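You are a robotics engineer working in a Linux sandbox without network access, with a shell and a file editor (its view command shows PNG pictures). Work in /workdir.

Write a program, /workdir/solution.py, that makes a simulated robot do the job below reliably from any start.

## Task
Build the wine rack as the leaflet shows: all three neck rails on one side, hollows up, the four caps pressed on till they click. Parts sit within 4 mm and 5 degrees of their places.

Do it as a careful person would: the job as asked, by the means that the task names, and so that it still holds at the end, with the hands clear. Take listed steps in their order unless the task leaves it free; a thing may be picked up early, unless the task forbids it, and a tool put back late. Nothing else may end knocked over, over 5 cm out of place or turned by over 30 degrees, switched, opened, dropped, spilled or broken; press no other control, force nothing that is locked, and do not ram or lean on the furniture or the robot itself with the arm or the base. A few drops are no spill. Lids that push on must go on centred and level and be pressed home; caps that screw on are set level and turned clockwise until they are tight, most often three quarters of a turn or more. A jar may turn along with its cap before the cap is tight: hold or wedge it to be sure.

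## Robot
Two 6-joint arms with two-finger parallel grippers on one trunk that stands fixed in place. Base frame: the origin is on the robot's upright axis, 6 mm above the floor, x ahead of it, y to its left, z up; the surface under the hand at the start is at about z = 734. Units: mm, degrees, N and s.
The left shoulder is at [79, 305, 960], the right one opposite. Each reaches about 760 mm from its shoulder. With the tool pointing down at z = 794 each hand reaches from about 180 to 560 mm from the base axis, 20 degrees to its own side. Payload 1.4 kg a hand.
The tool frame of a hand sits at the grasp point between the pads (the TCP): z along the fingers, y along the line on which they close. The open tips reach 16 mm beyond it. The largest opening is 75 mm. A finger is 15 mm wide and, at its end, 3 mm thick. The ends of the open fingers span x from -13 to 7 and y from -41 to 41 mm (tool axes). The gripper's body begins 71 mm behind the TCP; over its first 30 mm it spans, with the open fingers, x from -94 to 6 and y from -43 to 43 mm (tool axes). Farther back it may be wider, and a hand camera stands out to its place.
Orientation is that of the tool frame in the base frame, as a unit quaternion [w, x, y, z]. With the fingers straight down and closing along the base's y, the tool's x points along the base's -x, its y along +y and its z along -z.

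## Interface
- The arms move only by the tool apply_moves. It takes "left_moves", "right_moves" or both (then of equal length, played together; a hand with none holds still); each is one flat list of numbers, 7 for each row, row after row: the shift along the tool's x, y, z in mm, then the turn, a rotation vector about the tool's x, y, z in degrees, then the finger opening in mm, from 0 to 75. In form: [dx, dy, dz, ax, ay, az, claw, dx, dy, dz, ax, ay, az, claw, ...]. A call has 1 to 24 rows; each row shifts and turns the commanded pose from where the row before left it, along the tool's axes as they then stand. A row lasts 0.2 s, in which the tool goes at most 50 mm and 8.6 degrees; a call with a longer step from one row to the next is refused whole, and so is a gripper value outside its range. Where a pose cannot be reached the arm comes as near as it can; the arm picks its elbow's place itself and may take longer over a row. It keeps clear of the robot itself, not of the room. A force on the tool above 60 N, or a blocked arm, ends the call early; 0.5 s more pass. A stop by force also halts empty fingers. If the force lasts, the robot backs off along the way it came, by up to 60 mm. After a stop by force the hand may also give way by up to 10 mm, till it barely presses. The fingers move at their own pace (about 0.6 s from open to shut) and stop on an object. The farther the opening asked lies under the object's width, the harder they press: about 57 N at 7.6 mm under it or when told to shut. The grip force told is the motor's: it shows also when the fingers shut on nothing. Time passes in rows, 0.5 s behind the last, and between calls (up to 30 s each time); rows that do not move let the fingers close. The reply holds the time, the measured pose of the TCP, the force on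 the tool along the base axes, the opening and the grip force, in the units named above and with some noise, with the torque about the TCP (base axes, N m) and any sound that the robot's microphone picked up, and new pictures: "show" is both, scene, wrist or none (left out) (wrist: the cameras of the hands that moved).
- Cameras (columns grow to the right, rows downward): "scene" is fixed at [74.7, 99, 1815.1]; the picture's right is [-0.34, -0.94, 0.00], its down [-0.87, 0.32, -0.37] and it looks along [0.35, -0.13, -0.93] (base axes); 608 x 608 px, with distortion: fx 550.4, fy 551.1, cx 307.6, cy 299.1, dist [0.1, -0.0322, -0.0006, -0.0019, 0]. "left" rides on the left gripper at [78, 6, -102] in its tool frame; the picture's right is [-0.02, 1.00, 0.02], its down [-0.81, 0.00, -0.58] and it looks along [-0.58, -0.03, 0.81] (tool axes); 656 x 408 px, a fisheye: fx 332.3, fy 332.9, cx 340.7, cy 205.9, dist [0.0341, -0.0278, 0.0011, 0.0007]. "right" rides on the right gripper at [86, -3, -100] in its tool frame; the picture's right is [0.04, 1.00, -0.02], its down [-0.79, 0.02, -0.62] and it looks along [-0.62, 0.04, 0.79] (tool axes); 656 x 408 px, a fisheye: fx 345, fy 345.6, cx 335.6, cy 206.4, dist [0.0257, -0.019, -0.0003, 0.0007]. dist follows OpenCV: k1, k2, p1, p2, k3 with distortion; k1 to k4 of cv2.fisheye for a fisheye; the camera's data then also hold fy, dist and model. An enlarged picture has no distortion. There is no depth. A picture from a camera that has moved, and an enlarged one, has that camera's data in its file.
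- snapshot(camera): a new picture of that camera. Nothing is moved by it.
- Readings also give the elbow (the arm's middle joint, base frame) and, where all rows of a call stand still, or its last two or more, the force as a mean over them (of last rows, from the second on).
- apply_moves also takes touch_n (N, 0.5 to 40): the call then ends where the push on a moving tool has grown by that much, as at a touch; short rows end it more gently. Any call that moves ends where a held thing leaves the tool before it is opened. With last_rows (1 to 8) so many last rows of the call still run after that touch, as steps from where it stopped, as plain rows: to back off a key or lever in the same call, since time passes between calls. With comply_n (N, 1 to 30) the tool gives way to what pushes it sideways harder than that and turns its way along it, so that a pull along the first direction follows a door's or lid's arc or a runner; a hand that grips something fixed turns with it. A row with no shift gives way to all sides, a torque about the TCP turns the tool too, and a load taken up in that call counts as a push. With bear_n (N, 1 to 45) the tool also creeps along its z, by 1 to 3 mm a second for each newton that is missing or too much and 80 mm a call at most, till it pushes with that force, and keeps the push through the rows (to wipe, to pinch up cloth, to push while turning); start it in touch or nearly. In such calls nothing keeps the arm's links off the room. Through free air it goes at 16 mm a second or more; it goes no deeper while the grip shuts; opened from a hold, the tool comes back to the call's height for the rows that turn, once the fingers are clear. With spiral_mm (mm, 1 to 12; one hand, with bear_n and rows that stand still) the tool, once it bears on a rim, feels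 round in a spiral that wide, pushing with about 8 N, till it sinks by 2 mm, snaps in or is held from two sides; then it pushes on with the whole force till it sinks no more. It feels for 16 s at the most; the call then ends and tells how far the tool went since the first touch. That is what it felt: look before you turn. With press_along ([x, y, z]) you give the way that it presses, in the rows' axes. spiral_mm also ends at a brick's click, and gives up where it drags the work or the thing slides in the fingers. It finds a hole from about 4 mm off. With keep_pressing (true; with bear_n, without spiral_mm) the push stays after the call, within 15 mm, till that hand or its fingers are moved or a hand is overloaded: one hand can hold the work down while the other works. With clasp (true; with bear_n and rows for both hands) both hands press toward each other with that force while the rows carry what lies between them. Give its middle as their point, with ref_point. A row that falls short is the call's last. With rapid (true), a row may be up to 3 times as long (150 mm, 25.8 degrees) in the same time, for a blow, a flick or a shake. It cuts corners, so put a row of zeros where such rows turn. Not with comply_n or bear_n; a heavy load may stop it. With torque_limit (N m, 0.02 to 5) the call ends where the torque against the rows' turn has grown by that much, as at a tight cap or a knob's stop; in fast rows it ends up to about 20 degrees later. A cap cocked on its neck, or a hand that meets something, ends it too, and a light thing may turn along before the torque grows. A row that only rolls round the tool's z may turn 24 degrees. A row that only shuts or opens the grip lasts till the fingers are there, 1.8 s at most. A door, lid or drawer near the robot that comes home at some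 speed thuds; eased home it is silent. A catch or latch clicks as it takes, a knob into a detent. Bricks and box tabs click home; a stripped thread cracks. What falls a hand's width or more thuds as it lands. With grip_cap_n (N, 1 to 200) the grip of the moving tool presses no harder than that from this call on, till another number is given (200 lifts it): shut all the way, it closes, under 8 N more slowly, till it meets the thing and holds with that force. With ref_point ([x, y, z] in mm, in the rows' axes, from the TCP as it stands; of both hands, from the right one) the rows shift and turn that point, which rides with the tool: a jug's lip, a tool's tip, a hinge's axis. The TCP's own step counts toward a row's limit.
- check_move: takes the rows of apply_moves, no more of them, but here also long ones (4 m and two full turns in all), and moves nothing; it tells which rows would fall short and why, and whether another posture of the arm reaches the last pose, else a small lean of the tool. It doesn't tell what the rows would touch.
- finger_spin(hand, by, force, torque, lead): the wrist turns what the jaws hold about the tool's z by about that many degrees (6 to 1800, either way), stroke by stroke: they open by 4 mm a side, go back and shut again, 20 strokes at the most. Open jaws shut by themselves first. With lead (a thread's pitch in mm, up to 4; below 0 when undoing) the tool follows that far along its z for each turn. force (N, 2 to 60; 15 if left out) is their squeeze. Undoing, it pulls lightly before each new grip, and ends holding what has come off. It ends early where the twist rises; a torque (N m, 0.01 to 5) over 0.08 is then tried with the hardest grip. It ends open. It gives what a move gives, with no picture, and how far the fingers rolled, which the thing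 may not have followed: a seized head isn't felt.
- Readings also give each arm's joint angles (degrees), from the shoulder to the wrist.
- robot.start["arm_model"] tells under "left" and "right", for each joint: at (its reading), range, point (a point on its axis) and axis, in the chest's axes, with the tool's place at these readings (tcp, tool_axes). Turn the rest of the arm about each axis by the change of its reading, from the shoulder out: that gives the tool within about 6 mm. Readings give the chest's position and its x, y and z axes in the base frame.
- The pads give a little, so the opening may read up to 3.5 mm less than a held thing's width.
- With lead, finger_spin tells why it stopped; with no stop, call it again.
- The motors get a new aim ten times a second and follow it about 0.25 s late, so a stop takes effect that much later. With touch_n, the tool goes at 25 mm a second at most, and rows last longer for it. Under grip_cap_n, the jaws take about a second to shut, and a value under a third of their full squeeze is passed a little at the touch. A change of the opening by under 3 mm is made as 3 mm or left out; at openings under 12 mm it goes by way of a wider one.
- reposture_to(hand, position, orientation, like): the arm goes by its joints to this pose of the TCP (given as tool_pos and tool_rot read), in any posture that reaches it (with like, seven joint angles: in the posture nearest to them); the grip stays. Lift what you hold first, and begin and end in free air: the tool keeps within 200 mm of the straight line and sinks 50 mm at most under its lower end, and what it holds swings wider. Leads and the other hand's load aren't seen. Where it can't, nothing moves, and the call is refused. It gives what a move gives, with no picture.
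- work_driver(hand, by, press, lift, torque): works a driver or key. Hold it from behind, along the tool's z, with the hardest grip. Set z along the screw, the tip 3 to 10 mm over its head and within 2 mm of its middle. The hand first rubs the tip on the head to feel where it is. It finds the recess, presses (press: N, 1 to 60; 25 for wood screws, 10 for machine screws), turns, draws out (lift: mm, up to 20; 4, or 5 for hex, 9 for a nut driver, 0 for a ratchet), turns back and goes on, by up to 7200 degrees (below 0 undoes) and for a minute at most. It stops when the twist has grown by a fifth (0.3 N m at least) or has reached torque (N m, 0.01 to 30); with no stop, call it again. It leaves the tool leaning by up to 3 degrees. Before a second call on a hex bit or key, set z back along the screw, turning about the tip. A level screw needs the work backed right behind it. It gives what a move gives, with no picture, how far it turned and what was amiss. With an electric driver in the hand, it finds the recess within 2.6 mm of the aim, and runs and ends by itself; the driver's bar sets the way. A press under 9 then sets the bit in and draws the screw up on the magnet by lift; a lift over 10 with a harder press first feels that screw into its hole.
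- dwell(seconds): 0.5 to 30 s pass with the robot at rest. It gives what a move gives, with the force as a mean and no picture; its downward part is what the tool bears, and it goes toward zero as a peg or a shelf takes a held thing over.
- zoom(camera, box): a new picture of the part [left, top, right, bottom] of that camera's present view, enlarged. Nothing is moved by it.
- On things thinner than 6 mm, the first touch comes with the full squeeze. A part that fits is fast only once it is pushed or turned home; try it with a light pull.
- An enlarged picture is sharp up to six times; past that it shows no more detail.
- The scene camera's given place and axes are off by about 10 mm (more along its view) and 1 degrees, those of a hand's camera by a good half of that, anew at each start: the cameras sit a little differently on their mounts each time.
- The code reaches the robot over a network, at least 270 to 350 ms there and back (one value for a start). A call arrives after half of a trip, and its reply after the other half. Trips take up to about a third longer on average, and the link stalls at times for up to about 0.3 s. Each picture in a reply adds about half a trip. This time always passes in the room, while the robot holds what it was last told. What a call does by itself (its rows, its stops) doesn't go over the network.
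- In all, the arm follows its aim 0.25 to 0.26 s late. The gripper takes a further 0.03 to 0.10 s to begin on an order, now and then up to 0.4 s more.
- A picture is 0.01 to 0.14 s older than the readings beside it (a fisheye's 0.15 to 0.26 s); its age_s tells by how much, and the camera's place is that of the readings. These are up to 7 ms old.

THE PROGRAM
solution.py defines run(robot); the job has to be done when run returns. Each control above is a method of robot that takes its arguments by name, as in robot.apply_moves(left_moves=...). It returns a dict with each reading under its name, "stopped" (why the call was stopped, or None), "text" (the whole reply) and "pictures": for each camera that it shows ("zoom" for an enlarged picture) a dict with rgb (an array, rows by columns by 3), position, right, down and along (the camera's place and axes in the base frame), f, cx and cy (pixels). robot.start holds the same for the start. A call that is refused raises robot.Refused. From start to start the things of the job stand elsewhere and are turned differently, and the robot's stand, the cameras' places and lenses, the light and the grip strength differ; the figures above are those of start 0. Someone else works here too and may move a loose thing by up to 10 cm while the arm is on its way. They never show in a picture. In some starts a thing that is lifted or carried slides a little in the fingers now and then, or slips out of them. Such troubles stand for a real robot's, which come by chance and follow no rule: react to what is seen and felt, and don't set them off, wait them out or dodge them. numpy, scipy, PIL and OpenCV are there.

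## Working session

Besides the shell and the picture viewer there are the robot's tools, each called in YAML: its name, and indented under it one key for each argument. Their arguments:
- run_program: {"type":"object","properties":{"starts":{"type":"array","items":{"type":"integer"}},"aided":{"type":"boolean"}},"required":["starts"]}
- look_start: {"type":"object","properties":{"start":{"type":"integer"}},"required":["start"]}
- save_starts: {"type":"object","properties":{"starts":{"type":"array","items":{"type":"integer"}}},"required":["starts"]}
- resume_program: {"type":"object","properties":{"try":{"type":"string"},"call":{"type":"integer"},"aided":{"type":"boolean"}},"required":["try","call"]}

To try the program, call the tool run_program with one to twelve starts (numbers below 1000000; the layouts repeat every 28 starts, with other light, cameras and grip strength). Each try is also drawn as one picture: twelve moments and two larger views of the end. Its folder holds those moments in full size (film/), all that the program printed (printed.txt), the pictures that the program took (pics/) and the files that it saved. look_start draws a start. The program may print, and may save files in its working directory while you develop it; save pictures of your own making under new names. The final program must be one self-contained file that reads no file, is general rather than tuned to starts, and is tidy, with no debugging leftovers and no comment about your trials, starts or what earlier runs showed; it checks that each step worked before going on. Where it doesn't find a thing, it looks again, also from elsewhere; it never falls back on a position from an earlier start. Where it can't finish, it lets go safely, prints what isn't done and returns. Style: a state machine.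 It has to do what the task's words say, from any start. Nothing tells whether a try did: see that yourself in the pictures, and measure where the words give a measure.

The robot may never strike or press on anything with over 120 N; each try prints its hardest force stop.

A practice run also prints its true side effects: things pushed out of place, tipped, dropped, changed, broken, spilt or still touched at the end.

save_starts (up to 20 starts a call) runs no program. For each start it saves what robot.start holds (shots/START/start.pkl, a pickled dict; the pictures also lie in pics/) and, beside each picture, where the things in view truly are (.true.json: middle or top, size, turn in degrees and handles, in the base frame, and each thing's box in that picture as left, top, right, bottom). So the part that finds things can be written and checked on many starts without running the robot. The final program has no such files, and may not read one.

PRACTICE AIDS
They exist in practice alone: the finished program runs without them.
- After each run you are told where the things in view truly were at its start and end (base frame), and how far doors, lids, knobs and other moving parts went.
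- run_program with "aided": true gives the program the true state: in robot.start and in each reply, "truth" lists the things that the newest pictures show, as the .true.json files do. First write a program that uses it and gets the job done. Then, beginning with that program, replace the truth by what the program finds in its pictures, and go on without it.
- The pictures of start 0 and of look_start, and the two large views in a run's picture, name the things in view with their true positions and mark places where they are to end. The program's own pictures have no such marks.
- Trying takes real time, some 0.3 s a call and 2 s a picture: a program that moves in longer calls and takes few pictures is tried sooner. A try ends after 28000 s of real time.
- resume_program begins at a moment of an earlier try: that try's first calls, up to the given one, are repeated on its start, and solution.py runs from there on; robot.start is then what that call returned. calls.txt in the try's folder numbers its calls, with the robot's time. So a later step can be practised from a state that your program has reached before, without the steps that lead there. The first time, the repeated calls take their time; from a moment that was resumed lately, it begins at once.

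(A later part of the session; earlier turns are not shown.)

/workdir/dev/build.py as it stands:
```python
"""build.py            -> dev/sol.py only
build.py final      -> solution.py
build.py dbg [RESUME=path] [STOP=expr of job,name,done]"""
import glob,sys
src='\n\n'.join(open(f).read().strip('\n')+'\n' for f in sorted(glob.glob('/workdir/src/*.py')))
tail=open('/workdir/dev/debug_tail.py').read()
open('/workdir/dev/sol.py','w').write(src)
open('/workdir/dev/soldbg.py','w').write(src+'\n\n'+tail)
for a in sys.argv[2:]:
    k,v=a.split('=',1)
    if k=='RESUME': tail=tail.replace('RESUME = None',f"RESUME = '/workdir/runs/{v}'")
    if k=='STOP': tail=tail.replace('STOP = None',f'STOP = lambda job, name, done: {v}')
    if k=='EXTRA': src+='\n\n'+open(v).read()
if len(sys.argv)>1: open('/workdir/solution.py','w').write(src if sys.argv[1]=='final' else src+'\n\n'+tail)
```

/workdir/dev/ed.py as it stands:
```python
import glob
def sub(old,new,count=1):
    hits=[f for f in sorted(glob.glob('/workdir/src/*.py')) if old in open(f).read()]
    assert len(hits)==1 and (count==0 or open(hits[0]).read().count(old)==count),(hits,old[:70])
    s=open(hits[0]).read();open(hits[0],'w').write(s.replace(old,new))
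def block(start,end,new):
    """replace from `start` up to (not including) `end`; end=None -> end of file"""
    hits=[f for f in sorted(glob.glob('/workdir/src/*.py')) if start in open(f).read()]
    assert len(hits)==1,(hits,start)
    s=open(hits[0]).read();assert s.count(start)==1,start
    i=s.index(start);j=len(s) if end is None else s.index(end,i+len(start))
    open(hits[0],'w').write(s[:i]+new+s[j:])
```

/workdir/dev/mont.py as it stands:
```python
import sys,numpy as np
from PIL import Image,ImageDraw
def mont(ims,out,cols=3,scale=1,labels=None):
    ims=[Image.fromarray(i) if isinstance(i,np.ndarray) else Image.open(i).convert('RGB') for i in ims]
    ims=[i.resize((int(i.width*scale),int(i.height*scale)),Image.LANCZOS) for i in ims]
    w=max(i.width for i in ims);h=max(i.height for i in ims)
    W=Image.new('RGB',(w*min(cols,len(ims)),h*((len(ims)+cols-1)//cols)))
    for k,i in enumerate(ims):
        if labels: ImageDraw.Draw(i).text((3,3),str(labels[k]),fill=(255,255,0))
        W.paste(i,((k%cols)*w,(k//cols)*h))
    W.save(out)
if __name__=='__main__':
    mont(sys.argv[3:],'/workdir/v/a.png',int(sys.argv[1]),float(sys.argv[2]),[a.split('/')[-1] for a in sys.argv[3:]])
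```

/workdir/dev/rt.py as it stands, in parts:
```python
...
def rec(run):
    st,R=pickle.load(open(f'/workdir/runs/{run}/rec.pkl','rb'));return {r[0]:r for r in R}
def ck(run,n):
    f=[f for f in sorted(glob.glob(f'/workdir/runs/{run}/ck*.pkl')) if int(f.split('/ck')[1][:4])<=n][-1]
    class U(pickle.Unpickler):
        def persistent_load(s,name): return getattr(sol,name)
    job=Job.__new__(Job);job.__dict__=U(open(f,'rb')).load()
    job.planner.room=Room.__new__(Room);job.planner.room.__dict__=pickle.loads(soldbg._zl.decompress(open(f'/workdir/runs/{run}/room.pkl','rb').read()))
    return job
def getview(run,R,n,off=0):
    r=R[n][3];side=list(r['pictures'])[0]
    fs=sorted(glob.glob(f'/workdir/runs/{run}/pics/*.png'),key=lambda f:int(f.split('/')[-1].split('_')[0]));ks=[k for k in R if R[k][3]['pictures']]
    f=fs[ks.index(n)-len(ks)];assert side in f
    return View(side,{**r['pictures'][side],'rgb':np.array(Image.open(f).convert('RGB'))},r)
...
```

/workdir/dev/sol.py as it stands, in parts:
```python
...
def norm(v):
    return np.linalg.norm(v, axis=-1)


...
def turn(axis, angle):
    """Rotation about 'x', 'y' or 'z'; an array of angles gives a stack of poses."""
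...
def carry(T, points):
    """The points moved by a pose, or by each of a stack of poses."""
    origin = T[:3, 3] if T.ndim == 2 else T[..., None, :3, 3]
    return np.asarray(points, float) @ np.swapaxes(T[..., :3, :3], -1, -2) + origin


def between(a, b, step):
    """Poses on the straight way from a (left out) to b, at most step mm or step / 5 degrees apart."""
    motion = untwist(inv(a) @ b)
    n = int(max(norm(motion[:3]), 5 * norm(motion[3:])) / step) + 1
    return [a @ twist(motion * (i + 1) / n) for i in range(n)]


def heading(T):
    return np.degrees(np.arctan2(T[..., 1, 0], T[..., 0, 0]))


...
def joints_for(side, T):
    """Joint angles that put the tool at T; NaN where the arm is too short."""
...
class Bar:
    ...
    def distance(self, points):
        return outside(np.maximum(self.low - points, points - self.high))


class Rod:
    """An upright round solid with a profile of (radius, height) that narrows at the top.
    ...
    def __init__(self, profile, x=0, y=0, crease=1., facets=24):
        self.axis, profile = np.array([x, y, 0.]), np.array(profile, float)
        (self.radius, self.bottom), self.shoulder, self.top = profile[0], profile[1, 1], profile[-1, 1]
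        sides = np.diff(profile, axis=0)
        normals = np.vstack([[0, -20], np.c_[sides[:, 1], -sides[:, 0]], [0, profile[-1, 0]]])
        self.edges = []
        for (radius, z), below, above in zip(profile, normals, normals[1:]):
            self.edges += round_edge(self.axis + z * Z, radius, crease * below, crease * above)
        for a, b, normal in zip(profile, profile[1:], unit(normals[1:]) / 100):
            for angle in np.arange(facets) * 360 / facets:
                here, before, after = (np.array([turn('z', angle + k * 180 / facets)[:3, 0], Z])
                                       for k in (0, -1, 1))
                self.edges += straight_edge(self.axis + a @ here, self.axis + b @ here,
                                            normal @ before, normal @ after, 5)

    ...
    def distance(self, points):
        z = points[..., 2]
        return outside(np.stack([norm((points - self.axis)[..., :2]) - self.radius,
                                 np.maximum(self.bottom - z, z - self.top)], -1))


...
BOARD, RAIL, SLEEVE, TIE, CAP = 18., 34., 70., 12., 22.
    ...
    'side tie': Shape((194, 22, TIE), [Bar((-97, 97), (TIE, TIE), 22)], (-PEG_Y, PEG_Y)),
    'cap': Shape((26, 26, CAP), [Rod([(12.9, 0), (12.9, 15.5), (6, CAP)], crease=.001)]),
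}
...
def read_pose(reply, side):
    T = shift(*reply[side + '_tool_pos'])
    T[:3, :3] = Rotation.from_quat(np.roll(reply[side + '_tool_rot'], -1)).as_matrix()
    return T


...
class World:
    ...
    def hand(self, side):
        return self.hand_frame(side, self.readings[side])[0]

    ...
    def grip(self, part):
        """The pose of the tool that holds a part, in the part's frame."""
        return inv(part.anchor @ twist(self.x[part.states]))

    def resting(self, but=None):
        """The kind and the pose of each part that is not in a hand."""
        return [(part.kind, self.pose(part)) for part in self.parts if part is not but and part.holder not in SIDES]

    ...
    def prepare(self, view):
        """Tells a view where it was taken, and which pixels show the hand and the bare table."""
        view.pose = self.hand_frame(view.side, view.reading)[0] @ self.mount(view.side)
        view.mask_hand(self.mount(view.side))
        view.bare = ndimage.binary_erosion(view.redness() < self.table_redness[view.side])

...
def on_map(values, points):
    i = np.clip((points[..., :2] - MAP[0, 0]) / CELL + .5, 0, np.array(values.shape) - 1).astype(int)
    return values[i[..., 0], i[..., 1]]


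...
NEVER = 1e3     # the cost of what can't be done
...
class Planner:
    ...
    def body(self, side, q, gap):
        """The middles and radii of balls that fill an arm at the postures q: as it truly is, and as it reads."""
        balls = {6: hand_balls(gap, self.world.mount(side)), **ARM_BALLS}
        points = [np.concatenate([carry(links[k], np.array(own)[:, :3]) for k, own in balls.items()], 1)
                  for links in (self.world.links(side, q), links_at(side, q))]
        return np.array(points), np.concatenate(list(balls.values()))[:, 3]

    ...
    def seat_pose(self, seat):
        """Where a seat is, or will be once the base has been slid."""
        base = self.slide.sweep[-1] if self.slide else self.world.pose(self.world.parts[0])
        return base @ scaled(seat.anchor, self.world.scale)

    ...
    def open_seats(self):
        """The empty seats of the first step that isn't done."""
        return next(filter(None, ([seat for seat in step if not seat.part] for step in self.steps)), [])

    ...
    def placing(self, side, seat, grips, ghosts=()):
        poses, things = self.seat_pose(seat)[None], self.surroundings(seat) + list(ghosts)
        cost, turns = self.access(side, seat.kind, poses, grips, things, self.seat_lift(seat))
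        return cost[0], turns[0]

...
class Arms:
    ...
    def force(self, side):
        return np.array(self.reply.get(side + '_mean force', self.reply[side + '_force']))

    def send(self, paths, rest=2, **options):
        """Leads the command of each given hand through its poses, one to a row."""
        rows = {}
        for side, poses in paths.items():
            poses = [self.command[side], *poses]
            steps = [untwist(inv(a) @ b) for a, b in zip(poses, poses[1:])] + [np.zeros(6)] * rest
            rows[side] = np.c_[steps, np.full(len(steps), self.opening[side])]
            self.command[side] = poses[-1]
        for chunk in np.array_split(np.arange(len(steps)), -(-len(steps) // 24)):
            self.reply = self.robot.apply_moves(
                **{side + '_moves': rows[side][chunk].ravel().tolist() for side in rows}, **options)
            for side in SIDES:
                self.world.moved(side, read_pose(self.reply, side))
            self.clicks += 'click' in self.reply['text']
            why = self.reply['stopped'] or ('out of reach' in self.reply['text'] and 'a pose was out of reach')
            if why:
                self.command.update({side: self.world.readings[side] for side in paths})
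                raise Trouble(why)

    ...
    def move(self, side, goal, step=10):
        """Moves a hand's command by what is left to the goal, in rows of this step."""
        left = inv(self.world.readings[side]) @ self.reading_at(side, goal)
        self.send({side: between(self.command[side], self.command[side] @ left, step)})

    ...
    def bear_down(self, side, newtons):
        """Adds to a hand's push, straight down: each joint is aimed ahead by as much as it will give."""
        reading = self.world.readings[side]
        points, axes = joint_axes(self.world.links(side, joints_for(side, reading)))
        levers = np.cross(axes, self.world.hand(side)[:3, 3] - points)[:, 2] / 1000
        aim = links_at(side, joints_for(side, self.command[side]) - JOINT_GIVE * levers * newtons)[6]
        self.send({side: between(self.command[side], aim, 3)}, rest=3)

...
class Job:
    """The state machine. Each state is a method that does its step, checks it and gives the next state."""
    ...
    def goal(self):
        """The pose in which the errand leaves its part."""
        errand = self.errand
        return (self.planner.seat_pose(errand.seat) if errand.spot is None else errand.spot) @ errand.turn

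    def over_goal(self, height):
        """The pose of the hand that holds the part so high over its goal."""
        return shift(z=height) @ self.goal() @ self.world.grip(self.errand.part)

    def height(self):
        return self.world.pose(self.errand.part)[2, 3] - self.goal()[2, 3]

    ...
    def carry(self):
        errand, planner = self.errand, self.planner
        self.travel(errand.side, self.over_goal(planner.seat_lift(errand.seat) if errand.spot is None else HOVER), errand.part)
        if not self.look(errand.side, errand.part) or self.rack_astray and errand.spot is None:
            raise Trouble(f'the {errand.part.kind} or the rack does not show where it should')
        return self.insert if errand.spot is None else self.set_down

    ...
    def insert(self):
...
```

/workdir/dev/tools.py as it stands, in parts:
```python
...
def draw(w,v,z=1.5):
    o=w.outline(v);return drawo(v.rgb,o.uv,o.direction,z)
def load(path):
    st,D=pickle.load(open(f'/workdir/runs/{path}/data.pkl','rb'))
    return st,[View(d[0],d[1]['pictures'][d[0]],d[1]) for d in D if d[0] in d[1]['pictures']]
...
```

View /workdir/v/a.png

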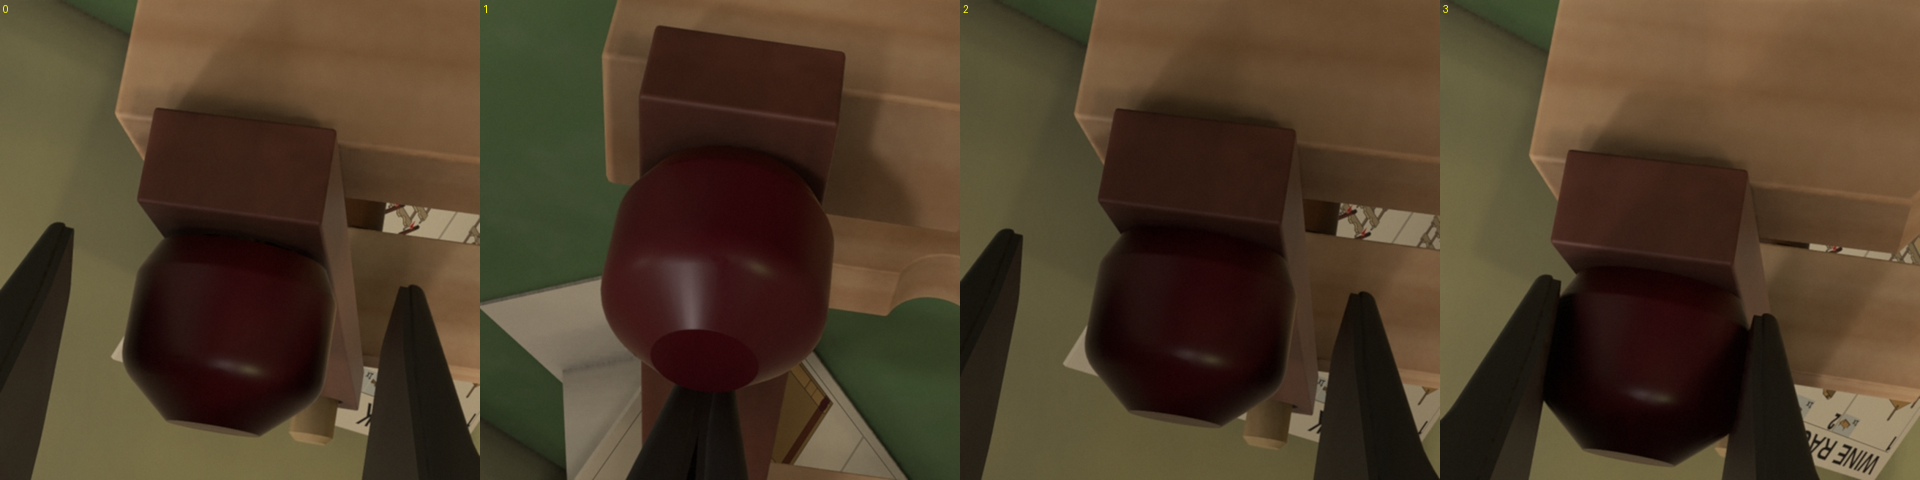

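```bash
cd /workdir/dev
ls ../shots | head -40 | tr '\n' ' '; python - <<'EOF'
import json,glob
f=glob.glob('/workdir/shots/9/pics/*scene.true.json')[0]
d=json.load(open(f))
for t in (d if isinstance(d,list) else d.get('things',d)): print(t)
EOF
cat > x2.py <<'EOF'
_first = [True]
def press(self):
    arms, world, side, part, e = self.arms, self.world, self.errand.side, self.errand.part, self.errand
    if _first:
        _first.clear()
        arms.move(side, self.over_goal(25))
        e.seat = seat = min(self.steps[-1], key=lambda s: norm(self.planner.seat_pose(s)[:2, 3] - (230, 92)))
        c, t = self.planner.placing(side, seat, world.grip(part)[None]); print(c); e.turn = t[0]
        return self.carry
    eased = arms.command[side]
    print('AT', self.goal()[:3, 3])
    for _ in range(6):
        arms.bear_down(side, 5)
        if 'snap' in arms.reply['text']: break
    arms.send({side: between(arms.command[side], eased, 8)})
    return self.release
Job.press = press
EOF
python build.py dbg RESUME=017_start9/ck0672_press.pkl EXTRA=x2.py 'STOP=name in ("recover","search")'
```

```text
0 1 10 1001 1002 1003 1004 11 12 13 14 15 16 17 18 19 2 20 21 22 23 24 25 26 27 28 29 3 30 4 42 5 56 57 58 6 7 70 8 9 {'name': 'wine rack base', 'centre': [427.0, 83.0, 779.0], 'size': [276.0, 198.0, 78.0], 'yaw': -23.0, 'tilt': 0, 'foot_top_z': [740.0, 817.0], 'box': [248, 274, 373, 421]}
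{'name': 'neck rail', 'centre': [373.0, 376.0, 757.0], 'size': [266.0, 22.0, 35.0], 'yaw': -93.0, 'tilt': 0, 'foot_top_z': [740.0, 774.0], 'box': [204, 407, 269, 460]}
{'name': 'bottle rail', 'centre': [519.0, 365.0, 757.0], 'size': [266.0, 22.0, 35.0], 'yaw': -105.0, 'tilt': 0, 'foot_top_z': [740.0, 774.0], 'box': [108, 362, 236, 426]}
{'name': 'rack upright', 'centre': [440.0, -146.0, 813.0], 'size': [22.0, 22.0, 131.0], 'yaw': 118.0, 'tilt': 0, 'foot_top_z': [748.0, 879.0], 'box': [380, 254, 395, 285]}
{'name': 'rack upright', 'centre': [410.0, -204.0, 813.0], 'size': [22.0, 22.0, 131.0], 'yaw': 142.0, 'tilt': 0, 'foot_top_z': [748.0, 879.0], 'box': [408, 253, 424, 279]}
{'name': 'rack upright', 'centre': [407.0, -303.0, 813.0], 'size': [22.0, 22.0, 131.0], 'yaw': -157.0, 'tilt': 0, 'foot_top_z': [748.0, 879.0]}
{'name': 'rack upright', 'centre': [409.0, -340.0, 813.0], 'size': [22.0, 22.0, 131.0], 'yaw': -117.0, 'tilt': 0, 'foot_top_z': [748.0, 879.0]}
{'name': 'neck rail', 'centre': [424.0, 376.0, 757.0], 'size': [266.0, 22.0, 35.0], 'yaw': -97.0, 'tilt': 0, 'foot_top_z': [740.0, 774.0], 'box': [176, 393, 257, 441]}
{'name': 'bottle rail', 'centre': [586.0, 345.0, 757.0], 'size': [266.0, 22.0, 35.0], 'yaw': -105.0, 'tilt': 0, 'foot_top_z': [740.0, 774.0], 'box': [98, 332, 225, 395]}
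{'name': 'rack upright', 'centre': [480.0, -179.0, 813.0], 'size': [22.0, 22.0, 131.0], 'yaw': 111.0, 'tilt': 0, 'foot_top_z': [748.0, 879.0], 'box': [379, 231, 395, 263]}
{'name': 'rack upright', 'centre': [485.0, -224.0, 813.0], 'size': [22.0, 22.0, 131.0], 'yaw': -157.0, 'tilt': 0, 'foot_top_z': [748.0, 879.0], 'box': [393, 217, 408, 250]}
{'name': 'rack upright', 'centre': [468.0, -273.0, 813.0], 'size': [22.0, 22.0, 131.0], 'yaw': 114.0, 'tilt': 0, 'foot_top_z': [748.0, 879.0]}
{'name': 'rack upright', 'centre': [453.0, -348.0, 813.0], 'size': [22.0, 22.0, 131.0], 'yaw': -65.0, 'tilt': 0, 'foot_top_z': [748.0, 879.0]}
{'name': 'neck rail', 'centre': [469.0, 376.0, 757.0], 'size': [266.0, 22.0, 35.0], 'yaw': -99.0, 'tilt': 0, 'foot_top_z': [740.0, 774.0], 'box': [131, 378, 244, 442]}
{'name': 'bottle rail', 'centre': [655.0, 314.0, 757.0], 'size': [266.0, 22.0, 35.0], 'yaw': -98.0, 'tilt': 0, 'foot_top_z': [740.0, 774.0], 'box': [95, 294, 216, 368]}
{'name': 'side tie', 'centre': [562.0, -328.0, 746.0], 'size': [198.0, 22.0, 12.0], 'yaw': -95.0, 'tilt': 0, 'foot_top_z': [740.0, 752.0], 'box': [371, 192, 417, 223]}
```

resume_program:
  try: "017_start9"
  call: 672

```text
start 9: the program ran to its end; ended at 1702 s after 21 calls; force stops 0; side effects: the hand isn't clear of rack cap; picture: runs/022_start9/film.png
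truly, at the start (base frame, mm): wine rack base middle [427.0, 83.0, 779.0], turned -23.0 degrees; neck rail middle [373.0, 376.0, 757.0], turned -93.0 degrees; bottle rail middle [519.0, 365.0, 757.0], turned -105.0 degrees; rack upright middle [440.0, -146.0, 813.0], turned 118.0 degrees; rack upright middle [410.0, -204.0, 813.0], turned 142.0 degrees; rack upright middle [407.0, -303.0, 813.0], turned -157.0 degrees; rack upright middle [409.0, -340.0, 813.0], turned -117.0 degrees; neck rail middle [424.0, 376.0, 757.0], turned -97.0 degrees; bottle rail middle [586.0, 345.0, 757.0], turned -105.0 degrees; rack upright middle [480.0, -179.0, 813.0], turned 111.0 degrees; rack upright middle [485.0, -224.0, 813.0], turned -157.0 degrees; rack upright middle [468.0, -273.0, 813.0], turned 114.0 degrees; rack upright middle [453.0, -348.0, 813.0], turned -65.0 degrees; neck rail middle [469.0, 376.0, 757.0], turned -99.0 degrees; bottle rail middle [655.0, 314.0, 757.0], turned -98.0 degrees; side tie middle [562.0, -328.0, 746.0], turned -95.0 degrees
truly, at the end (base frame, mm): wine rack base middle [364.0, 49.0, 778.0], turned -53.0 degrees; neck rail middle [430.0, 98.0, 775.0], turned 127.0 degrees; bottle rail middle [299.0, 0.0, 882.0], turned 127.0 degrees; rack upright middle [361.0, 189.0, 858.0], turned 147.0 degrees; rack upright middle [230.0, 91.0, 858.0], turned -170.0 degrees; rack upright middle [498.0, 6.0, 964.0], turned -124.0 degrees; rack upright middle [231.0, 91.0, 964.0], turned 32.0 degrees; neck rail middle [430.0, 98.0, 988.0], turned 127.0 degrees; bottle rail middle [299.0, 0.0, 988.0], turned 127.0 degrees; rack upright middle [498.0, 6.0, 858.0], turned 118.0 degrees; rack upright middle [361.0, 190.0, 964.0], turned -127.0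 degrees; rack upright middle [368.0, -92.0, 858.0], turned 147.0 degrees; rack upright middle [367.0, -92.0, 964.0], turned -39.0 degrees; neck rail middle [430.0, 98.0, 882.0], turned 127.0 degrees; bottle rail middle [299.0, 0.0, 775.0], turned 127.0 degrees; side tie middle [433.0, -43.0, 1011.0], turned -143.0 degrees
```

```bash
cd /workdir/runs/022_start9; grep -v '^$' printed.txt | cut -c1-170 | tail -52
```

```text
PRESS #672 done 16 t12 
  673 r5 gap24.9 F[-6.0 -4.2 -3.6] goal[-0.3 -0.2 25.5 0.0 -0.1 0.2] 
[1.0]
CARRY #673 done 16 t21 
  674 r14 gap24.9 F[2.4 3.7 1.8] goal[117.0 -25.7 29.8 -0.2 0.5 -8.6] 
  675 r14 gap24.9 F[1.0 1.1 0.2] goal[0.3 0.2 23.1 -0.3 0.4 0.1] 
  676 r2 gap24.9 F[0.7 0.8 0.0] goal[0.3 0.2 23.0 -0.3 0.4 0.1] 
    see base(1658,0.98)[-0.0 -0.5 0.2 -0.1 0.0 0.0] cap(91,0.91)[0.2 0.2 -0.0 0.3 -0.3 -0.0] low: s1.0204
INSERT #676 done 16 t33 
  677 r3 gap24.9 F[1.2 2.5 2.0] goal[-0.3 -0.3 19.2 -0.1 -0.2 -0.2] 
  678 r3 gap24.9 F[0.5 2.9 1.8] goal[-0.0 -1.1 15.3 -0.1 0.1 -0.1] 
  679 r2 gap24.9 F[0.5 2.6 1.5] goal[-0.0 -1.1 15.2 -0.1 0.1 -0.1] 
    see base(1678,0.96)[-1.8 -0.5 0.1 0.0 -0.0 -0.2] cap(91,0.92)[0.2 0.2 -0.0 0.3 -0.3 -0.0] low: s1.0203
  680 r3 gap24.9 F[-1.9 -3.9 -3.0] goal[-0.2 0.3 14.6 0.2 -0.2 -0.0] 
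  681 r6 gap24.9 F[0.6 4.5 2.1] goal[1.0 0.5 4.4 0.1 -0.1 -0.2] 
PRESS #681 done 16 t51 
AT [ 238.4   92.6 1017.8]
  682 r9 gap24.9 F[0.5 1.2 2.5] goal[-1.8 -0.9 0.1 -0.9 0.8 0.2] 
  683 r8 gap24.9 F[0.3 2.4 9.3] goal[-0.7 -0.9 -1.2 -0.4 0.5 0.2] 
  684 r8 gap24.9 F[-0.3 -0.9 13.3] goal[-0.5 -0.5 -3.1 -1.0 0.7 0.1] 
  685 r8 gap24.9 F[-0.3 -0.8 17.9] goal[0.3 -1.6 -4.9 -1.2 0.4 -0.0] 
  686 r8 gap24.9 F[0.0 -0.6 18.7] goal[-0.8 -2.6 -10.0 -1.9 0.9 0.2] 
  687 r8 gap24.9 F[-0.8 0.3 23.6] goal[0.1 -3.5 -12.0 -2.1 0.9 -0.0] 
  688 r14 gap24.9 F[-1.1 -2.8 -2.8] goal[1.0 1.1 6.2 0.1 0.4 -0.1] 
RELEASE #688 done 16 t214 
  689 r2 gap24.9 F[-0.7 -2.1 -1.6] goal[1.1 1.1 6.2 0.1 0.4 -0.1] 
    see base(1725,0.94)[-0.2 0.2 -0.2 0.0 -0.0 0.1] cap(91,0.91)[0.1 0.0 0.1 -0.4 0.4 -0.0] low: s1.0203
  690 r3 gap24.9 F[-1.4 -3.5 -2.5] goal[1.4 1.4 7.9 -0.2 0.8 -0.2] 
  691 r4 gap42.9 F[-0.7 -1.2 -0.7] goal[1.2 1.3 7.2 -0.1 0.9 -0.4] 
  692 r5 gap42.9 F[-1.8 -3.9 -2.5] 
  693 r2 gap42.9 F[-1.1 -3.1 -2.4] 
    see base(1622,0.92)[-0.1 -0.1 -0.2 -0.0 -0.0 -0.1] cap(108,0.48)[0.3 0.1 0.5 0.0 0.0 -0.1] low: c18(108,0.48) s1.0203
    see base(1622,0.92)[-0.0 -0.1 -0.2 -0.0 -0.1 -0.1] cap(108,0.48)[0.3 0.1 0.5 0.0 0.0 -0.1] low: c18(108,0.48) s1.0203
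    see base(1622,0.93)[0.1 -0.1 -0.2 -0.0 -0.1 -0.1] cap(108,0.48)[0.3 0.0 0.5 0.1 0.0 -0.1] low: c18(108,0.48) s1.0203
    see base(1622,0.93)[0.1 -0.1 -0.2 -0.0 -0.1 -0.1] cap(108,0.48)[0.3 0.0 0.5 0.1 0.0 -0.1] low: c18(108,0.48) s1.0203
CHOOSE #693 done 16 t224 
SEARCH #693 done 16 t224 
STOPPED
END t224 cpu2
```

```bash
cd /workdir/dev; grep -E -A12 "REACH.*upright" ../runs/017_start9/printed.txt | grep -E "REACH|GRASP" | cut -c1-170; python - <<'EOF'
from rt import *
import re
run='017_start9';R=rec(run);t=open(f'../runs/{run}/printed.txt').read()
ns=[int(m) for m in re.findall(r'REACH[^\n]*upright[^\n]*\n(?:[^G][^\n]*\n)*?GRASP #(\d+)',t)]
print(ns)
mont([getview(run,R,n).rgb[::-1,::-1] for n in ns[:6]],'/workdir/v/a.png',3,1,ns[:6])
EOF
```

```text
REACH #213 done 2 t493 right upright cost 2 tilt 35 lean 0 at [-4.8 -1.8 93.9] from [448.9 -142.4 748.5] to seat [366.6 192.9 793.0]
GRASP #217 done 2 t501 
REACH #239 done 3 t554 right upright cost 1 tilt 25 lean 0 at [-4.8 -1.7 94.9] from [489.1 -174.6 748.3] to seat [506.4 11.5 792.9]
GRASP #242 done 3 t564 
REACH #265 done 4 t606 right upright cost 1 tilt 15 lean 0 at [-4.5 -1.6 95.7] from [420.1 -201.0 748.4] to seat [237.2 93.0 793.0]
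GRASP #268 done 4 t613 
REACH #291 done 5 t657 right upright cost 1 tilt 15 lean 0 at [-4.8 0.0 95.7] from [478.3 -269.6 748.2] to seat [375.7 -88.6 792.9]
GRASP #294 done 5 t666 
REACH #345 done 7 t779 right upright cost 1 tilt 20 lean 0 at [-4.7 -1.7 95.3] from [494.8 -220.0 748.4] to spot [342.6 -175.8 739.9]
GRASP #350 done 7 t797 
REACH #396 done 8 t901 right upright cost 3 tilt 20 lean 0 at [-0.9 4.9 95.3] from [420.0 -337.2 748.7] to spot [268.4 -178.2 740.1]
GRASP #401 done 8 t914 
REACH #420 done 8 t945 right upright cost 2 tilt 40 lean 0 at [-5.1 0.0 93.5] from [417.9 -300.0 748.8] to seat [506.0 10.3 899.4]
GRASP #423 done 8 t952 
REACH #447 done 9 t1020 right upright cost 3 tilt 45 lean 0 at [-4.8 -1.7 93.1] from [341.1 -178.5 740.1] to seat [366.1 191.9 899.3]
GRASP #450 done 9 t1029 
REACH #477 done 10 t1119 right upright cost 1 tilt 20 lean 0 at [-0.9 4.9 95.3] from [266.1 -180.0 740.1] to seat [236.7 92.5 899.4]
GRASP #480 done 10 t1135 
REACH #502 done 11 t1211 right upright cost 1 tilt 20 lean 0 at [-5.0 0.0 95.3] from [463.7 -344.4 748.7] to seat [376.1 -89.0 899.4]
GRASP #505 done 11 t1223 
[217, 242, 268, 294, 350, 401, 423, 450, 480, 505]
```

View /workdir/v/a.png

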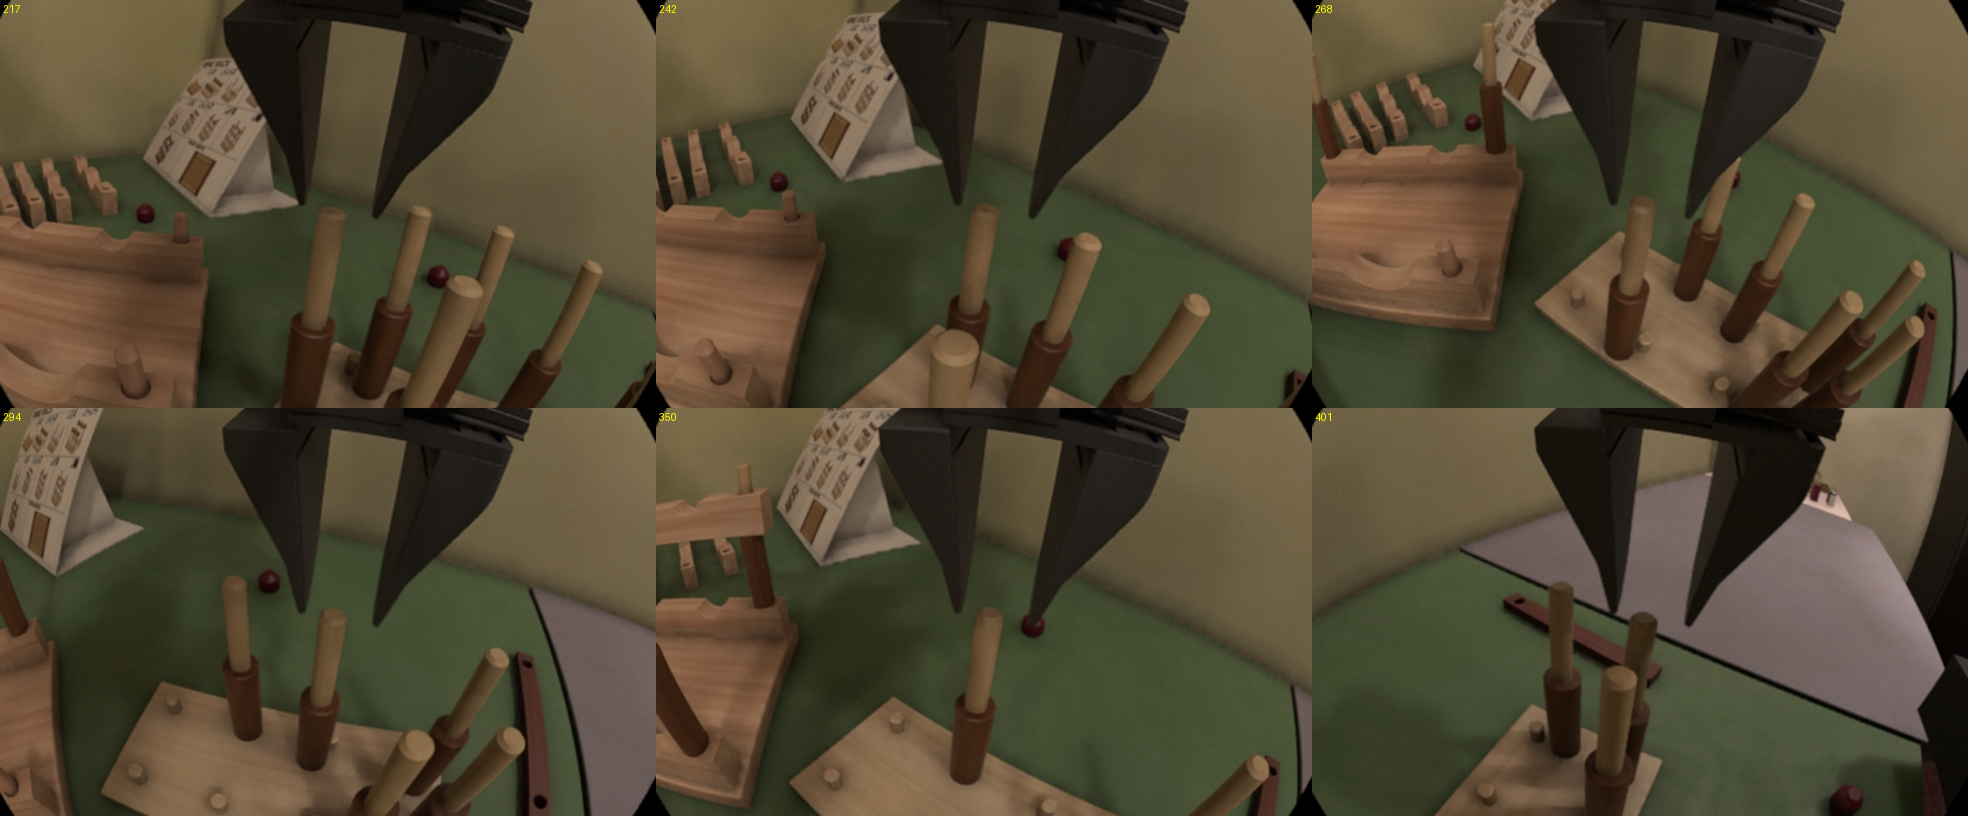

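```bash
cd /workdir/dev; python - <<'EOF'
from ed import *
sub("Rod([(12.9, 0), (12.9, 15.5), (6, CAP)], crease=.001)","Rod([(10.7, 0), (12.9, 4), (12.9, 15), (6, CAP)], crease=.001)")
sub("        (self.radius, self.bottom), self.shoulder, self.top = profile[0], profile[1, 1], profile[-1, 1]",
    "        self.bottom, (self.radius, self.shoulder), self.top = profile[0, 1], profile[-2], profile[-1, 1]")
sub("self.clicks += 'click' in self.reply['text']","self.clicks += 'snap' in self.reply['text']")
EOF
cat > x2.py <<'EOF'
def press(self):
    arms, world, side, part, e = self.arms, self.world, self.errand.side, self.errand.part, self.errand
    def feel():
        for _ in range(4):
            h = self.height()
            arms.bear_down(side, 2.5)
            if h - self.height() < 1: break
        print('FEEL', world.parts.index(part), self.goal()[:3, 3], 'yaw', round(heading(world.hand(side))), 'height', round(self.height(), 1), 'F', arms.force(side))
        return self.height() + .2 * arms.force(side)[2]
    first = not any(s.part for s in self.steps[-1])
    res = [(feel(), 0, e.seat, e.turn)]
    tests = [(e.seat, e.turn @ turn('z', a)) for a in (-13, 22)] if first else []
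    for seat in self.planner.open_seats():
        c, t = self.planner.placing(side, seat, world.grip(part)[None]); print('seat', self.planner.seat_pose(seat)[:3, 3], c)
        if seat is not e.seat and c[0] < NEVER and not (first and self.planner.seat_pose(seat)[0, 3] < 300): tests.append((seat, t[0]))
    def go(seat, t):
        arms.move(side, self.over_goal(25))
        e.seat, e.turn = seat, t
        self.carry(); self.insert()
    for seat, t in tests:
        go(seat, t)
        res.append((feel(), len(res), seat, t))
    good = [r for r in res if r[0] > 1.4]
    if good:
        r = max(good, key=lambda r: self.planner.seat_pose(r[2])[1, 3])
        if r is not res[-1]: go(*r[2:])
    eased, clicks = arms.command[side], arms.clicks
    for _ in range(4):
        arms.bear_down(side, 5)
        if arms.clicks > clicks: break
    arms.send({side: between(arms.command[side], eased, 8)})
    return self.release
Job.press = press
EOF
python build.py dbg RESUME=017_start9/ck0672_press.pkl EXTRA=x2.py 'STOP=name in ("recover","search")'
```

```text
(no output)
```

resume_program:
  try: "017_start9"
  call: 672

```text
start 9: the program ran to its end; ended at 2024 s after 165 calls; force stops 0; side effects: none; picture: runs/023_start9/film.png
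truly, at the start (base frame, mm): wine rack base middle [427.0, 83.0, 779.0], turned -23.0 degrees; neck rail middle [373.0, 376.0, 757.0], turned -93.0 degrees; bottle rail middle [519.0, 365.0, 757.0], turned -105.0 degrees; rack upright middle [440.0, -146.0, 813.0], turned 118.0 degrees; rack upright middle [410.0, -204.0, 813.0], turned 142.0 degrees; rack upright middle [407.0, -303.0, 813.0], turned -157.0 degrees; rack upright middle [409.0, -340.0, 813.0], turned -117.0 degrees; neck rail middle [424.0, 376.0, 757.0], turned -97.0 degrees; bottle rail middle [586.0, 345.0, 757.0], turned -105.0 degrees; rack upright middle [480.0, -179.0, 813.0], turned 111.0 degrees; rack upright middle [485.0, -224.0, 813.0], turned -157.0 degrees; rack upright middle [468.0, -273.0, 813.0], turned 114.0 degrees; rack upright middle [453.0, -348.0, 813.0], turned -65.0 degrees; neck rail middle [469.0, 376.0, 757.0], turned -99.0 degrees; bottle rail middle [655.0, 314.0, 757.0], turned -98.0 degrees; side tie middle [562.0, -328.0, 746.0], turned -95.0 degrees
truly, at the end (base frame, mm): wine rack base middle [364.0, 49.0, 778.0], turned -53.0 degrees; neck rail middle [430.0, 98.0, 775.0], turned 127.0 degrees; bottle rail middle [299.0, 0.0, 882.0], turned 127.0 degrees; rack upright middle [361.0, 190.0, 858.0], turned 147.0 degrees; rack upright middle [231.0, 92.0, 858.0], turned -170.0 degrees; rack upright middle [499.0, 8.0, 964.0], turned -125.0 degrees; rack upright middle [231.0, 92.0, 964.0], turned 32.0 degrees; neck rail middle [430.0, 99.0, 988.0], turned 127.0 degrees; bottle rail middle [299.0, 1.0, 988.0], turned 127.0 degrees; rack upright middle [499.0, 7.0, 858.0], turned 118.0 degrees; rack upright middle [361.0, 190.0, 964.0], turned -127.0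 degrees; rack upright middle [368.0, -91.0, 858.0], turned 147.0 degrees; rack upright middle [368.0, -91.0, 964.0], turned -39.0 degrees; neck rail middle [430.0, 99.0, 882.0], turned 127.0 degrees; bottle rail middle [299.0, 0.0, 775.0], turned 127.0 degrees; side tie middle [434.0, -42.0, 1011.0], turned -143.0 degrees
```

```bash
cd /workdir/runs/023_start9; grep -E "FEEL|^seat|snap|REACH|TROUBLE|END|SEARCH" printed.txt | cut -c1-170; grep -o "cap([0-9]*,[0-9.]*)" printed.txt | tr '\n' ' '
```

```text
FEEL 18 [ 505.9   10.5 1017.9] yaw -152 height -0.7 F [2.9 1.6 7.6]
seat [ 505.9   10.5 1017.9] [0.7]
seat [ 376.2  -88.7 1017.9] [0.7]
seat [ 367.0  192.0 1017.9] [1000.0]
seat [ 237.4   92.8 1017.9] [1.0]
FEEL 18 [ 506.8   11.0 1017.9] yaw -164 height -0.5 F [-1.6 -1.1  4.9]
FEEL 18 [ 506.6   10.9 1017.9] yaw -131 height 0.2 F [1.6 1.0 4.0]
FEEL 18 [ 376.3  -88.5 1017.8] yaw -152 height 1.5 F [-1.5 -1.1  2.8]
  720 r9 gap24.9 F[0.3 0.6 16.4] goal[-1.2 -3.0 -6.2 -1.1 0.7 -0.3] heard: snap 
REACH #726 done 17 t418 right cap cost 7 tilt 40 lean 0 at [-5.6 4.7 18.6] from [344.6 -255.8 740.4] to seat [505.6 10.7 1017.9]
FEEL 17 [ 505.4   11.5 1017.9] yaw -132 height -0.2 F [-2.2 -1.7  0.4]
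seat [ 505.4   11.5 1017.9] [3.3]
seat [ 366.3  192.9 1017.9] [1000.0]
seat [ 236.8   93.5 1017.9] [0.7]
FEEL 17 [ 237.2   93.3 1017.8] yaw -132 height -0.5 F [-0.6 -1.8  3.3]
REACH #768 done 18 t726 right cap cost 8 tilt 40 lean 0 at [-1.3 7.2 18.6] from [242.7 -356.1 740.4] to seat [506.2 10.2 1017.9]
FEEL 20 [ 505.4   12.4 1017.9] yaw -132 height -2.0 F [-1.4 -0.5  6.9]
seat [ 505.4   12.4 1017.9] [4.1]
seat [ 366.2  193.6 1017.9] [1000.0]
REACH #801 done 19 t1010 left cap cost 3 tilt 30 lean 0 at [-3.1 5.4 19.4] from [586.5 171.7 740.4] to seat [366.3 193.5 1017.9]
FEEL 19 [ 366.2  192.2 1017.9] yaw -152 height 2.4 F [ 2.2 -1.2  4.1]
seat [ 366.2  192.2 1017.9] [0.8]
  829 l6 gap24.6 F[1.8 -1.6 12.4] goal[0.2 0.8 -0.2 0.8 -0.2 0.3] heard: snap 
END t1186 cpu11
cap(41,0.91) cap(41,0.91) cap(41,0.91) cap(42,0.91) cap(42,0.91) cap(42,0.91) cap(42,0.91) cap(79,0.97) cap(64,0.96) cap(41,0.81) cap(41,0.91) cap(42,0.91) cap(42,0.91) cap(42,0.91) cap(42,0.91) cap(81,0.90) cap(66,0.96) cap(42,0.88) cap(42,0.91) cap(42,0.91) cap(42,0.91) cap(83,0.97) cap(72,0.96) cap(44,0.93) cap(44,0.93) cap(45,0.93) cap(45,0.93) cap(87,0.97) 
```

```bash
cd /workdir/dev; python - <<'EOF'
import json,glob,numpy as np
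from tools import *
import inspect
print(inspect.getsource(truth))
for n in list(range(31))+[42,56,57,58,70,1001,1002,1003,1004]:
    best=[]
    for f in glob.glob(f'/workdir/shots/{n}/pics/*.true.json'):
        d=json.load(open(f));d=d if isinstance(d,list) else d['things']
        u=[t['centre'][:2] for t in d if 'upright' in t['name']]
        if len(u)>len(best): best=u
    u=np.array(best)
    if len(u)<8: print(n,len(u),u.astype(int).tolist());continue
    c=u-u.mean(0);V=np.linalg.svd(c)[2];a=V[0]*np.sign(-V[0][1]);b=V[1]*np.sign(V[1][0])
    print(n,round(np.degrees(np.arctan2(b[1],b[0]))),(c@b).round().astype(int),(c@a).round().astype(int))
EOF
```

```text
def truth(n):
    T={}
    for c in ['scene','left','right']:
        for t in json.load(open(f'/workdir/shots/{n%28}/pics/000_{c}.true.json'))['things']: T[(t['name'],tuple(t['centre']))]=t
    T=list(T.values())
    s=np.mean([t['size'][0]/SHAPES[KIND.get(t['name'],t['name'])].size[0] for t in T if 'upr' not in t['name']])
    return [(KIND.get(t['name'],t['name']),shift(*t['centre'][:2],t['foot_top_z'][0])@turn('z',t['yaw'])) for t in T],s

0 -24 [-17 -27 -37 -37  28  28  32  29] [-70 -29   7  68 -63 -10  28  68]
1 19 [-25 -42 -22 -31  25  44  22  30] [-92 -11  17  75 -60 -30  32  70]
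2 -18 [-42 -17 -13 -34  26  18  35  27] [-62 -31  17  88 -85 -15  16  73]
3 21 [-21 -39 -29 -28  33  20  30  33] [-113  -12   37   77  -95  -12   40   77]
4 -9 [-35 -21 -44 -41  41  42  26  32] [-92 -52  11  90 -77 -40  52 108]
5 6 [-15 -34 -34 -38  24  42  39  17] [-107  -28    9   80  -86   -6   32  106]
6 27 [-12 -32 -34 -20  35  17   7  40] [-87 -45  41  69 -67 -10  34  65]
7 -25 [-25 -27 -28 -15  36  18  23  19] [-74 -36  26  75 -78 -40  45  83]
8 -7 [-21 -35 -40 -10  27  29  27  22] [-89 -19  22  89 -86 -48  21 108]
9 -9 [-21 -41 -28 -21  24  36  27  24] [-104  -42   56   92  -78  -34   17   93]
10 -4 [-21 -35 -29 -18  25  19  19  40] [-68 -11  27  81 -87 -40  22  76]
11 -21 [-29 -25 -30 -14  32  26  15  25] [-94 -20  40  82 -75 -21  26  62]
12 19 [-23 -22 -13 -30  20  36  20  11] [-85 -44  18  74 -77 -25  47  93]
13 9 [-35 -14 -31 -28  22  55  11  21] [-85 -38   9  90 -56 -26  25  81]
14 29 [-35 -24 -30 -46  38  24  29  43] [-74 -24  18  71 -92 -13  23  91]
15 3 [-31 -11 -30 -47  30  30  34  25] [-77 -45   6  75 -89 -41  57 115]
16 -2 [-32 -30 -29 -35  40  30  19  37] [-88 -28  32  75 -69 -14  20  72]
17 -3 [-13 -22 -38 -28  39  25  30   7] [-99 -49   5  63 -70   1  54  95]
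18 -9 [-26 -34 -18 -32  29  11  29  41] [-83  -7  44  78 -78 -41   3  84]
19 14 [-33 -30 -18 -24  33  30  21  21] [-89 -28  16  95 -93 -16  29  87]
20 -1 [-21 -23 -21 -21  25  20  21  19] [-82 -45  30  85 -89 -46  53  91]
21 10 [-35 -19 -28 -33  40  23  33  19] [-74 -42  27  65 -62  -7  28  65]
22 6 [-25 -35  -6 -40  28  27  33  18] [-75 -19   6  62 -76 -41  42 100]
23 -1 [-31 -38 -28 -34  38  24  37  32] [-97 -52  50  98 -96 -15  34  76]
24 2 [-23 -39 -41 -38  29  44  45  23] [ -97  -20   21   75 -109   -8   44   94]
25 -1 [-36 -15 -32 -35  25  41  29  24] [-74 -45  17  82 -79 -32  47  84]
26 24 [-41 -30 -35 -16  31  33  21  38] [ -79  -34   57   94 -106  -59   29   99]
27 13 [-40 -41 -30 -27  33  19  56  29] [-62 -14  23  77 -88 -45  10  98]
28 -24 [-17 -27 -37 -37  28  28  32  29] [-70 -29   7  68 -63 -10  28  68]
29 19 [-25 -42 -22 -31  25  44  22  30] [-92 -11  17  75 -60 -30  32  70]
30 -18 [-42 -17 -13 -34  26  18  35  27] [-62 -31  17  88 -85 -15  16  73]
42 29 [-35 -24 -30 -46  38  24  29  43] [-74 -24  18  71 -92 -13  23  91]
56 -24 [-17 -27 -37 -37  28  28  32  29] [-70 -29   7  68 -63 -10  28  68]
57 19 [-25 -42 -22 -31  25  44  22  30] [-92 -11  17  75 -60 -30  32  70]
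58 -18 [-42 -17 -13 -34  26  18  35  27] [-62 -31  17  88 -85 -15  16  73]
70 29 [-35 -24 -30 -46  38  24  29  43] [-74 -24  18  71 -92 -13  23  91]
1001 10 [-35 -19 -28 -33  40  23  33  19] [-74 -42  27  65 -62  -7  28  65]
1002 6 [-25 -35  -6 -40  28  27  33  18] [-75 -19   6  62 -76 -41  42 100]
1003 -1 [-31 -38 -28 -34  38  24  37  32] [-97 -52  50  98 -96 -15  34  76]
1004 2 [-23 -39 -41 -38  29  44  45  23] [ -97  -20   21   75 -109   -8   44   94]
```

```bash
cd /workdir/dev; python - <<'EOF'
from rt import *
run='017_start4'
R=rec(run)
j=ck(run,69);w=j.world;pl=j.planner
v=getview(run,R,69);w.prepare(v);a=draw(w,v,1.3)[::-1,::-1]
import glob
fs=sorted(glob.glob(f'/workdir/runs/{run}/film/*'));print(fs)
for n in (71,72,76):
    rd=read_pose(R[n][3],'left');q=joints_for('left',rd)[None]
    (p,_),r=pl.body('left',q,39)
    for name,d in (('wall',on_map(pl.room.wall,p)-r),('tall',on_map(pl.room.tall,p)-r),('parts',w.distance(p,w.resting())-r),('table',p[...,2]-w.table-r)):
        i=d[0].argmin();print(n,name,round(d[0,i]),i,p[0,i].round(),r[i])
    print(q,R[n][3]['left_wrist_torque'])
mont([a]+[np.array(Image.open(f).convert('RGB')) for f in fs[-6:-3]],'/workdir/v/a.png',2,1,range(4))
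EOF
```

```text
['/workdir/runs/017_start4/film/00_0s.png', '/workdir/runs/017_start4/film/01_17s.png', '/workdir/runs/017_start4/film/02_30s.png', '/workdir/runs/017_start4/film/03_48s.png', '/workdir/runs/017_start4/film/04_68s.png', '/workdir/runs/017_start4/film/05_120s.png', '/workdir/runs/017_start4/film/06_134s.png', '/workdir/runs/017_start4/film/07_160s.png', '/workdir/runs/017_start4/film/08_195s.png', '/workdir/runs/017_start4/film/09_231s.png', '/workdir/runs/017_start4/film/10_260s.png', '/workdir/runs/017_start4/film/11_296s.png']
71 wall 103 73 [571. 603. 860.] 11.725
71 tall 26 87 [622. 533. 966.] 38.0
71 parts 3 18 [643. 549. 772.] 1.6258389261744965
71 table 24 19 [603. 555. 761.] 1.6258389261744965
[[ 20.71  70.31  41.62  33.39 -18.44 -61.43]] [0.01, 0.12, -0.04]
72 wall 86 73 [585. 618. 853.] 11.725
72 tall 18 87 [630. 547. 961.] 38.0
72 parts -7 19 [625. 572. 755.] 1.6258389261744965
72 table 18 19 [625. 572. 755.] 1.6258389261744965
[[ 21.58  76.49  31.78  32.94 -17.7  -61.62]] [-0.04, 0.01, -0.05]
76 wall 87 73 [582. 618. 845.] 11.725
76 tall 18 87 [629. 548. 952.] 38.0
76 parts -2 19 [619. 572. 746.] 1.6258389261744965
76 table 9 19 [619. 572. 746.] 1.6258389261744965
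[[ 21.68  77.51  31.18  33.91 -17.92 -61.43]] [-0.06, -0.35, -0.09]
```

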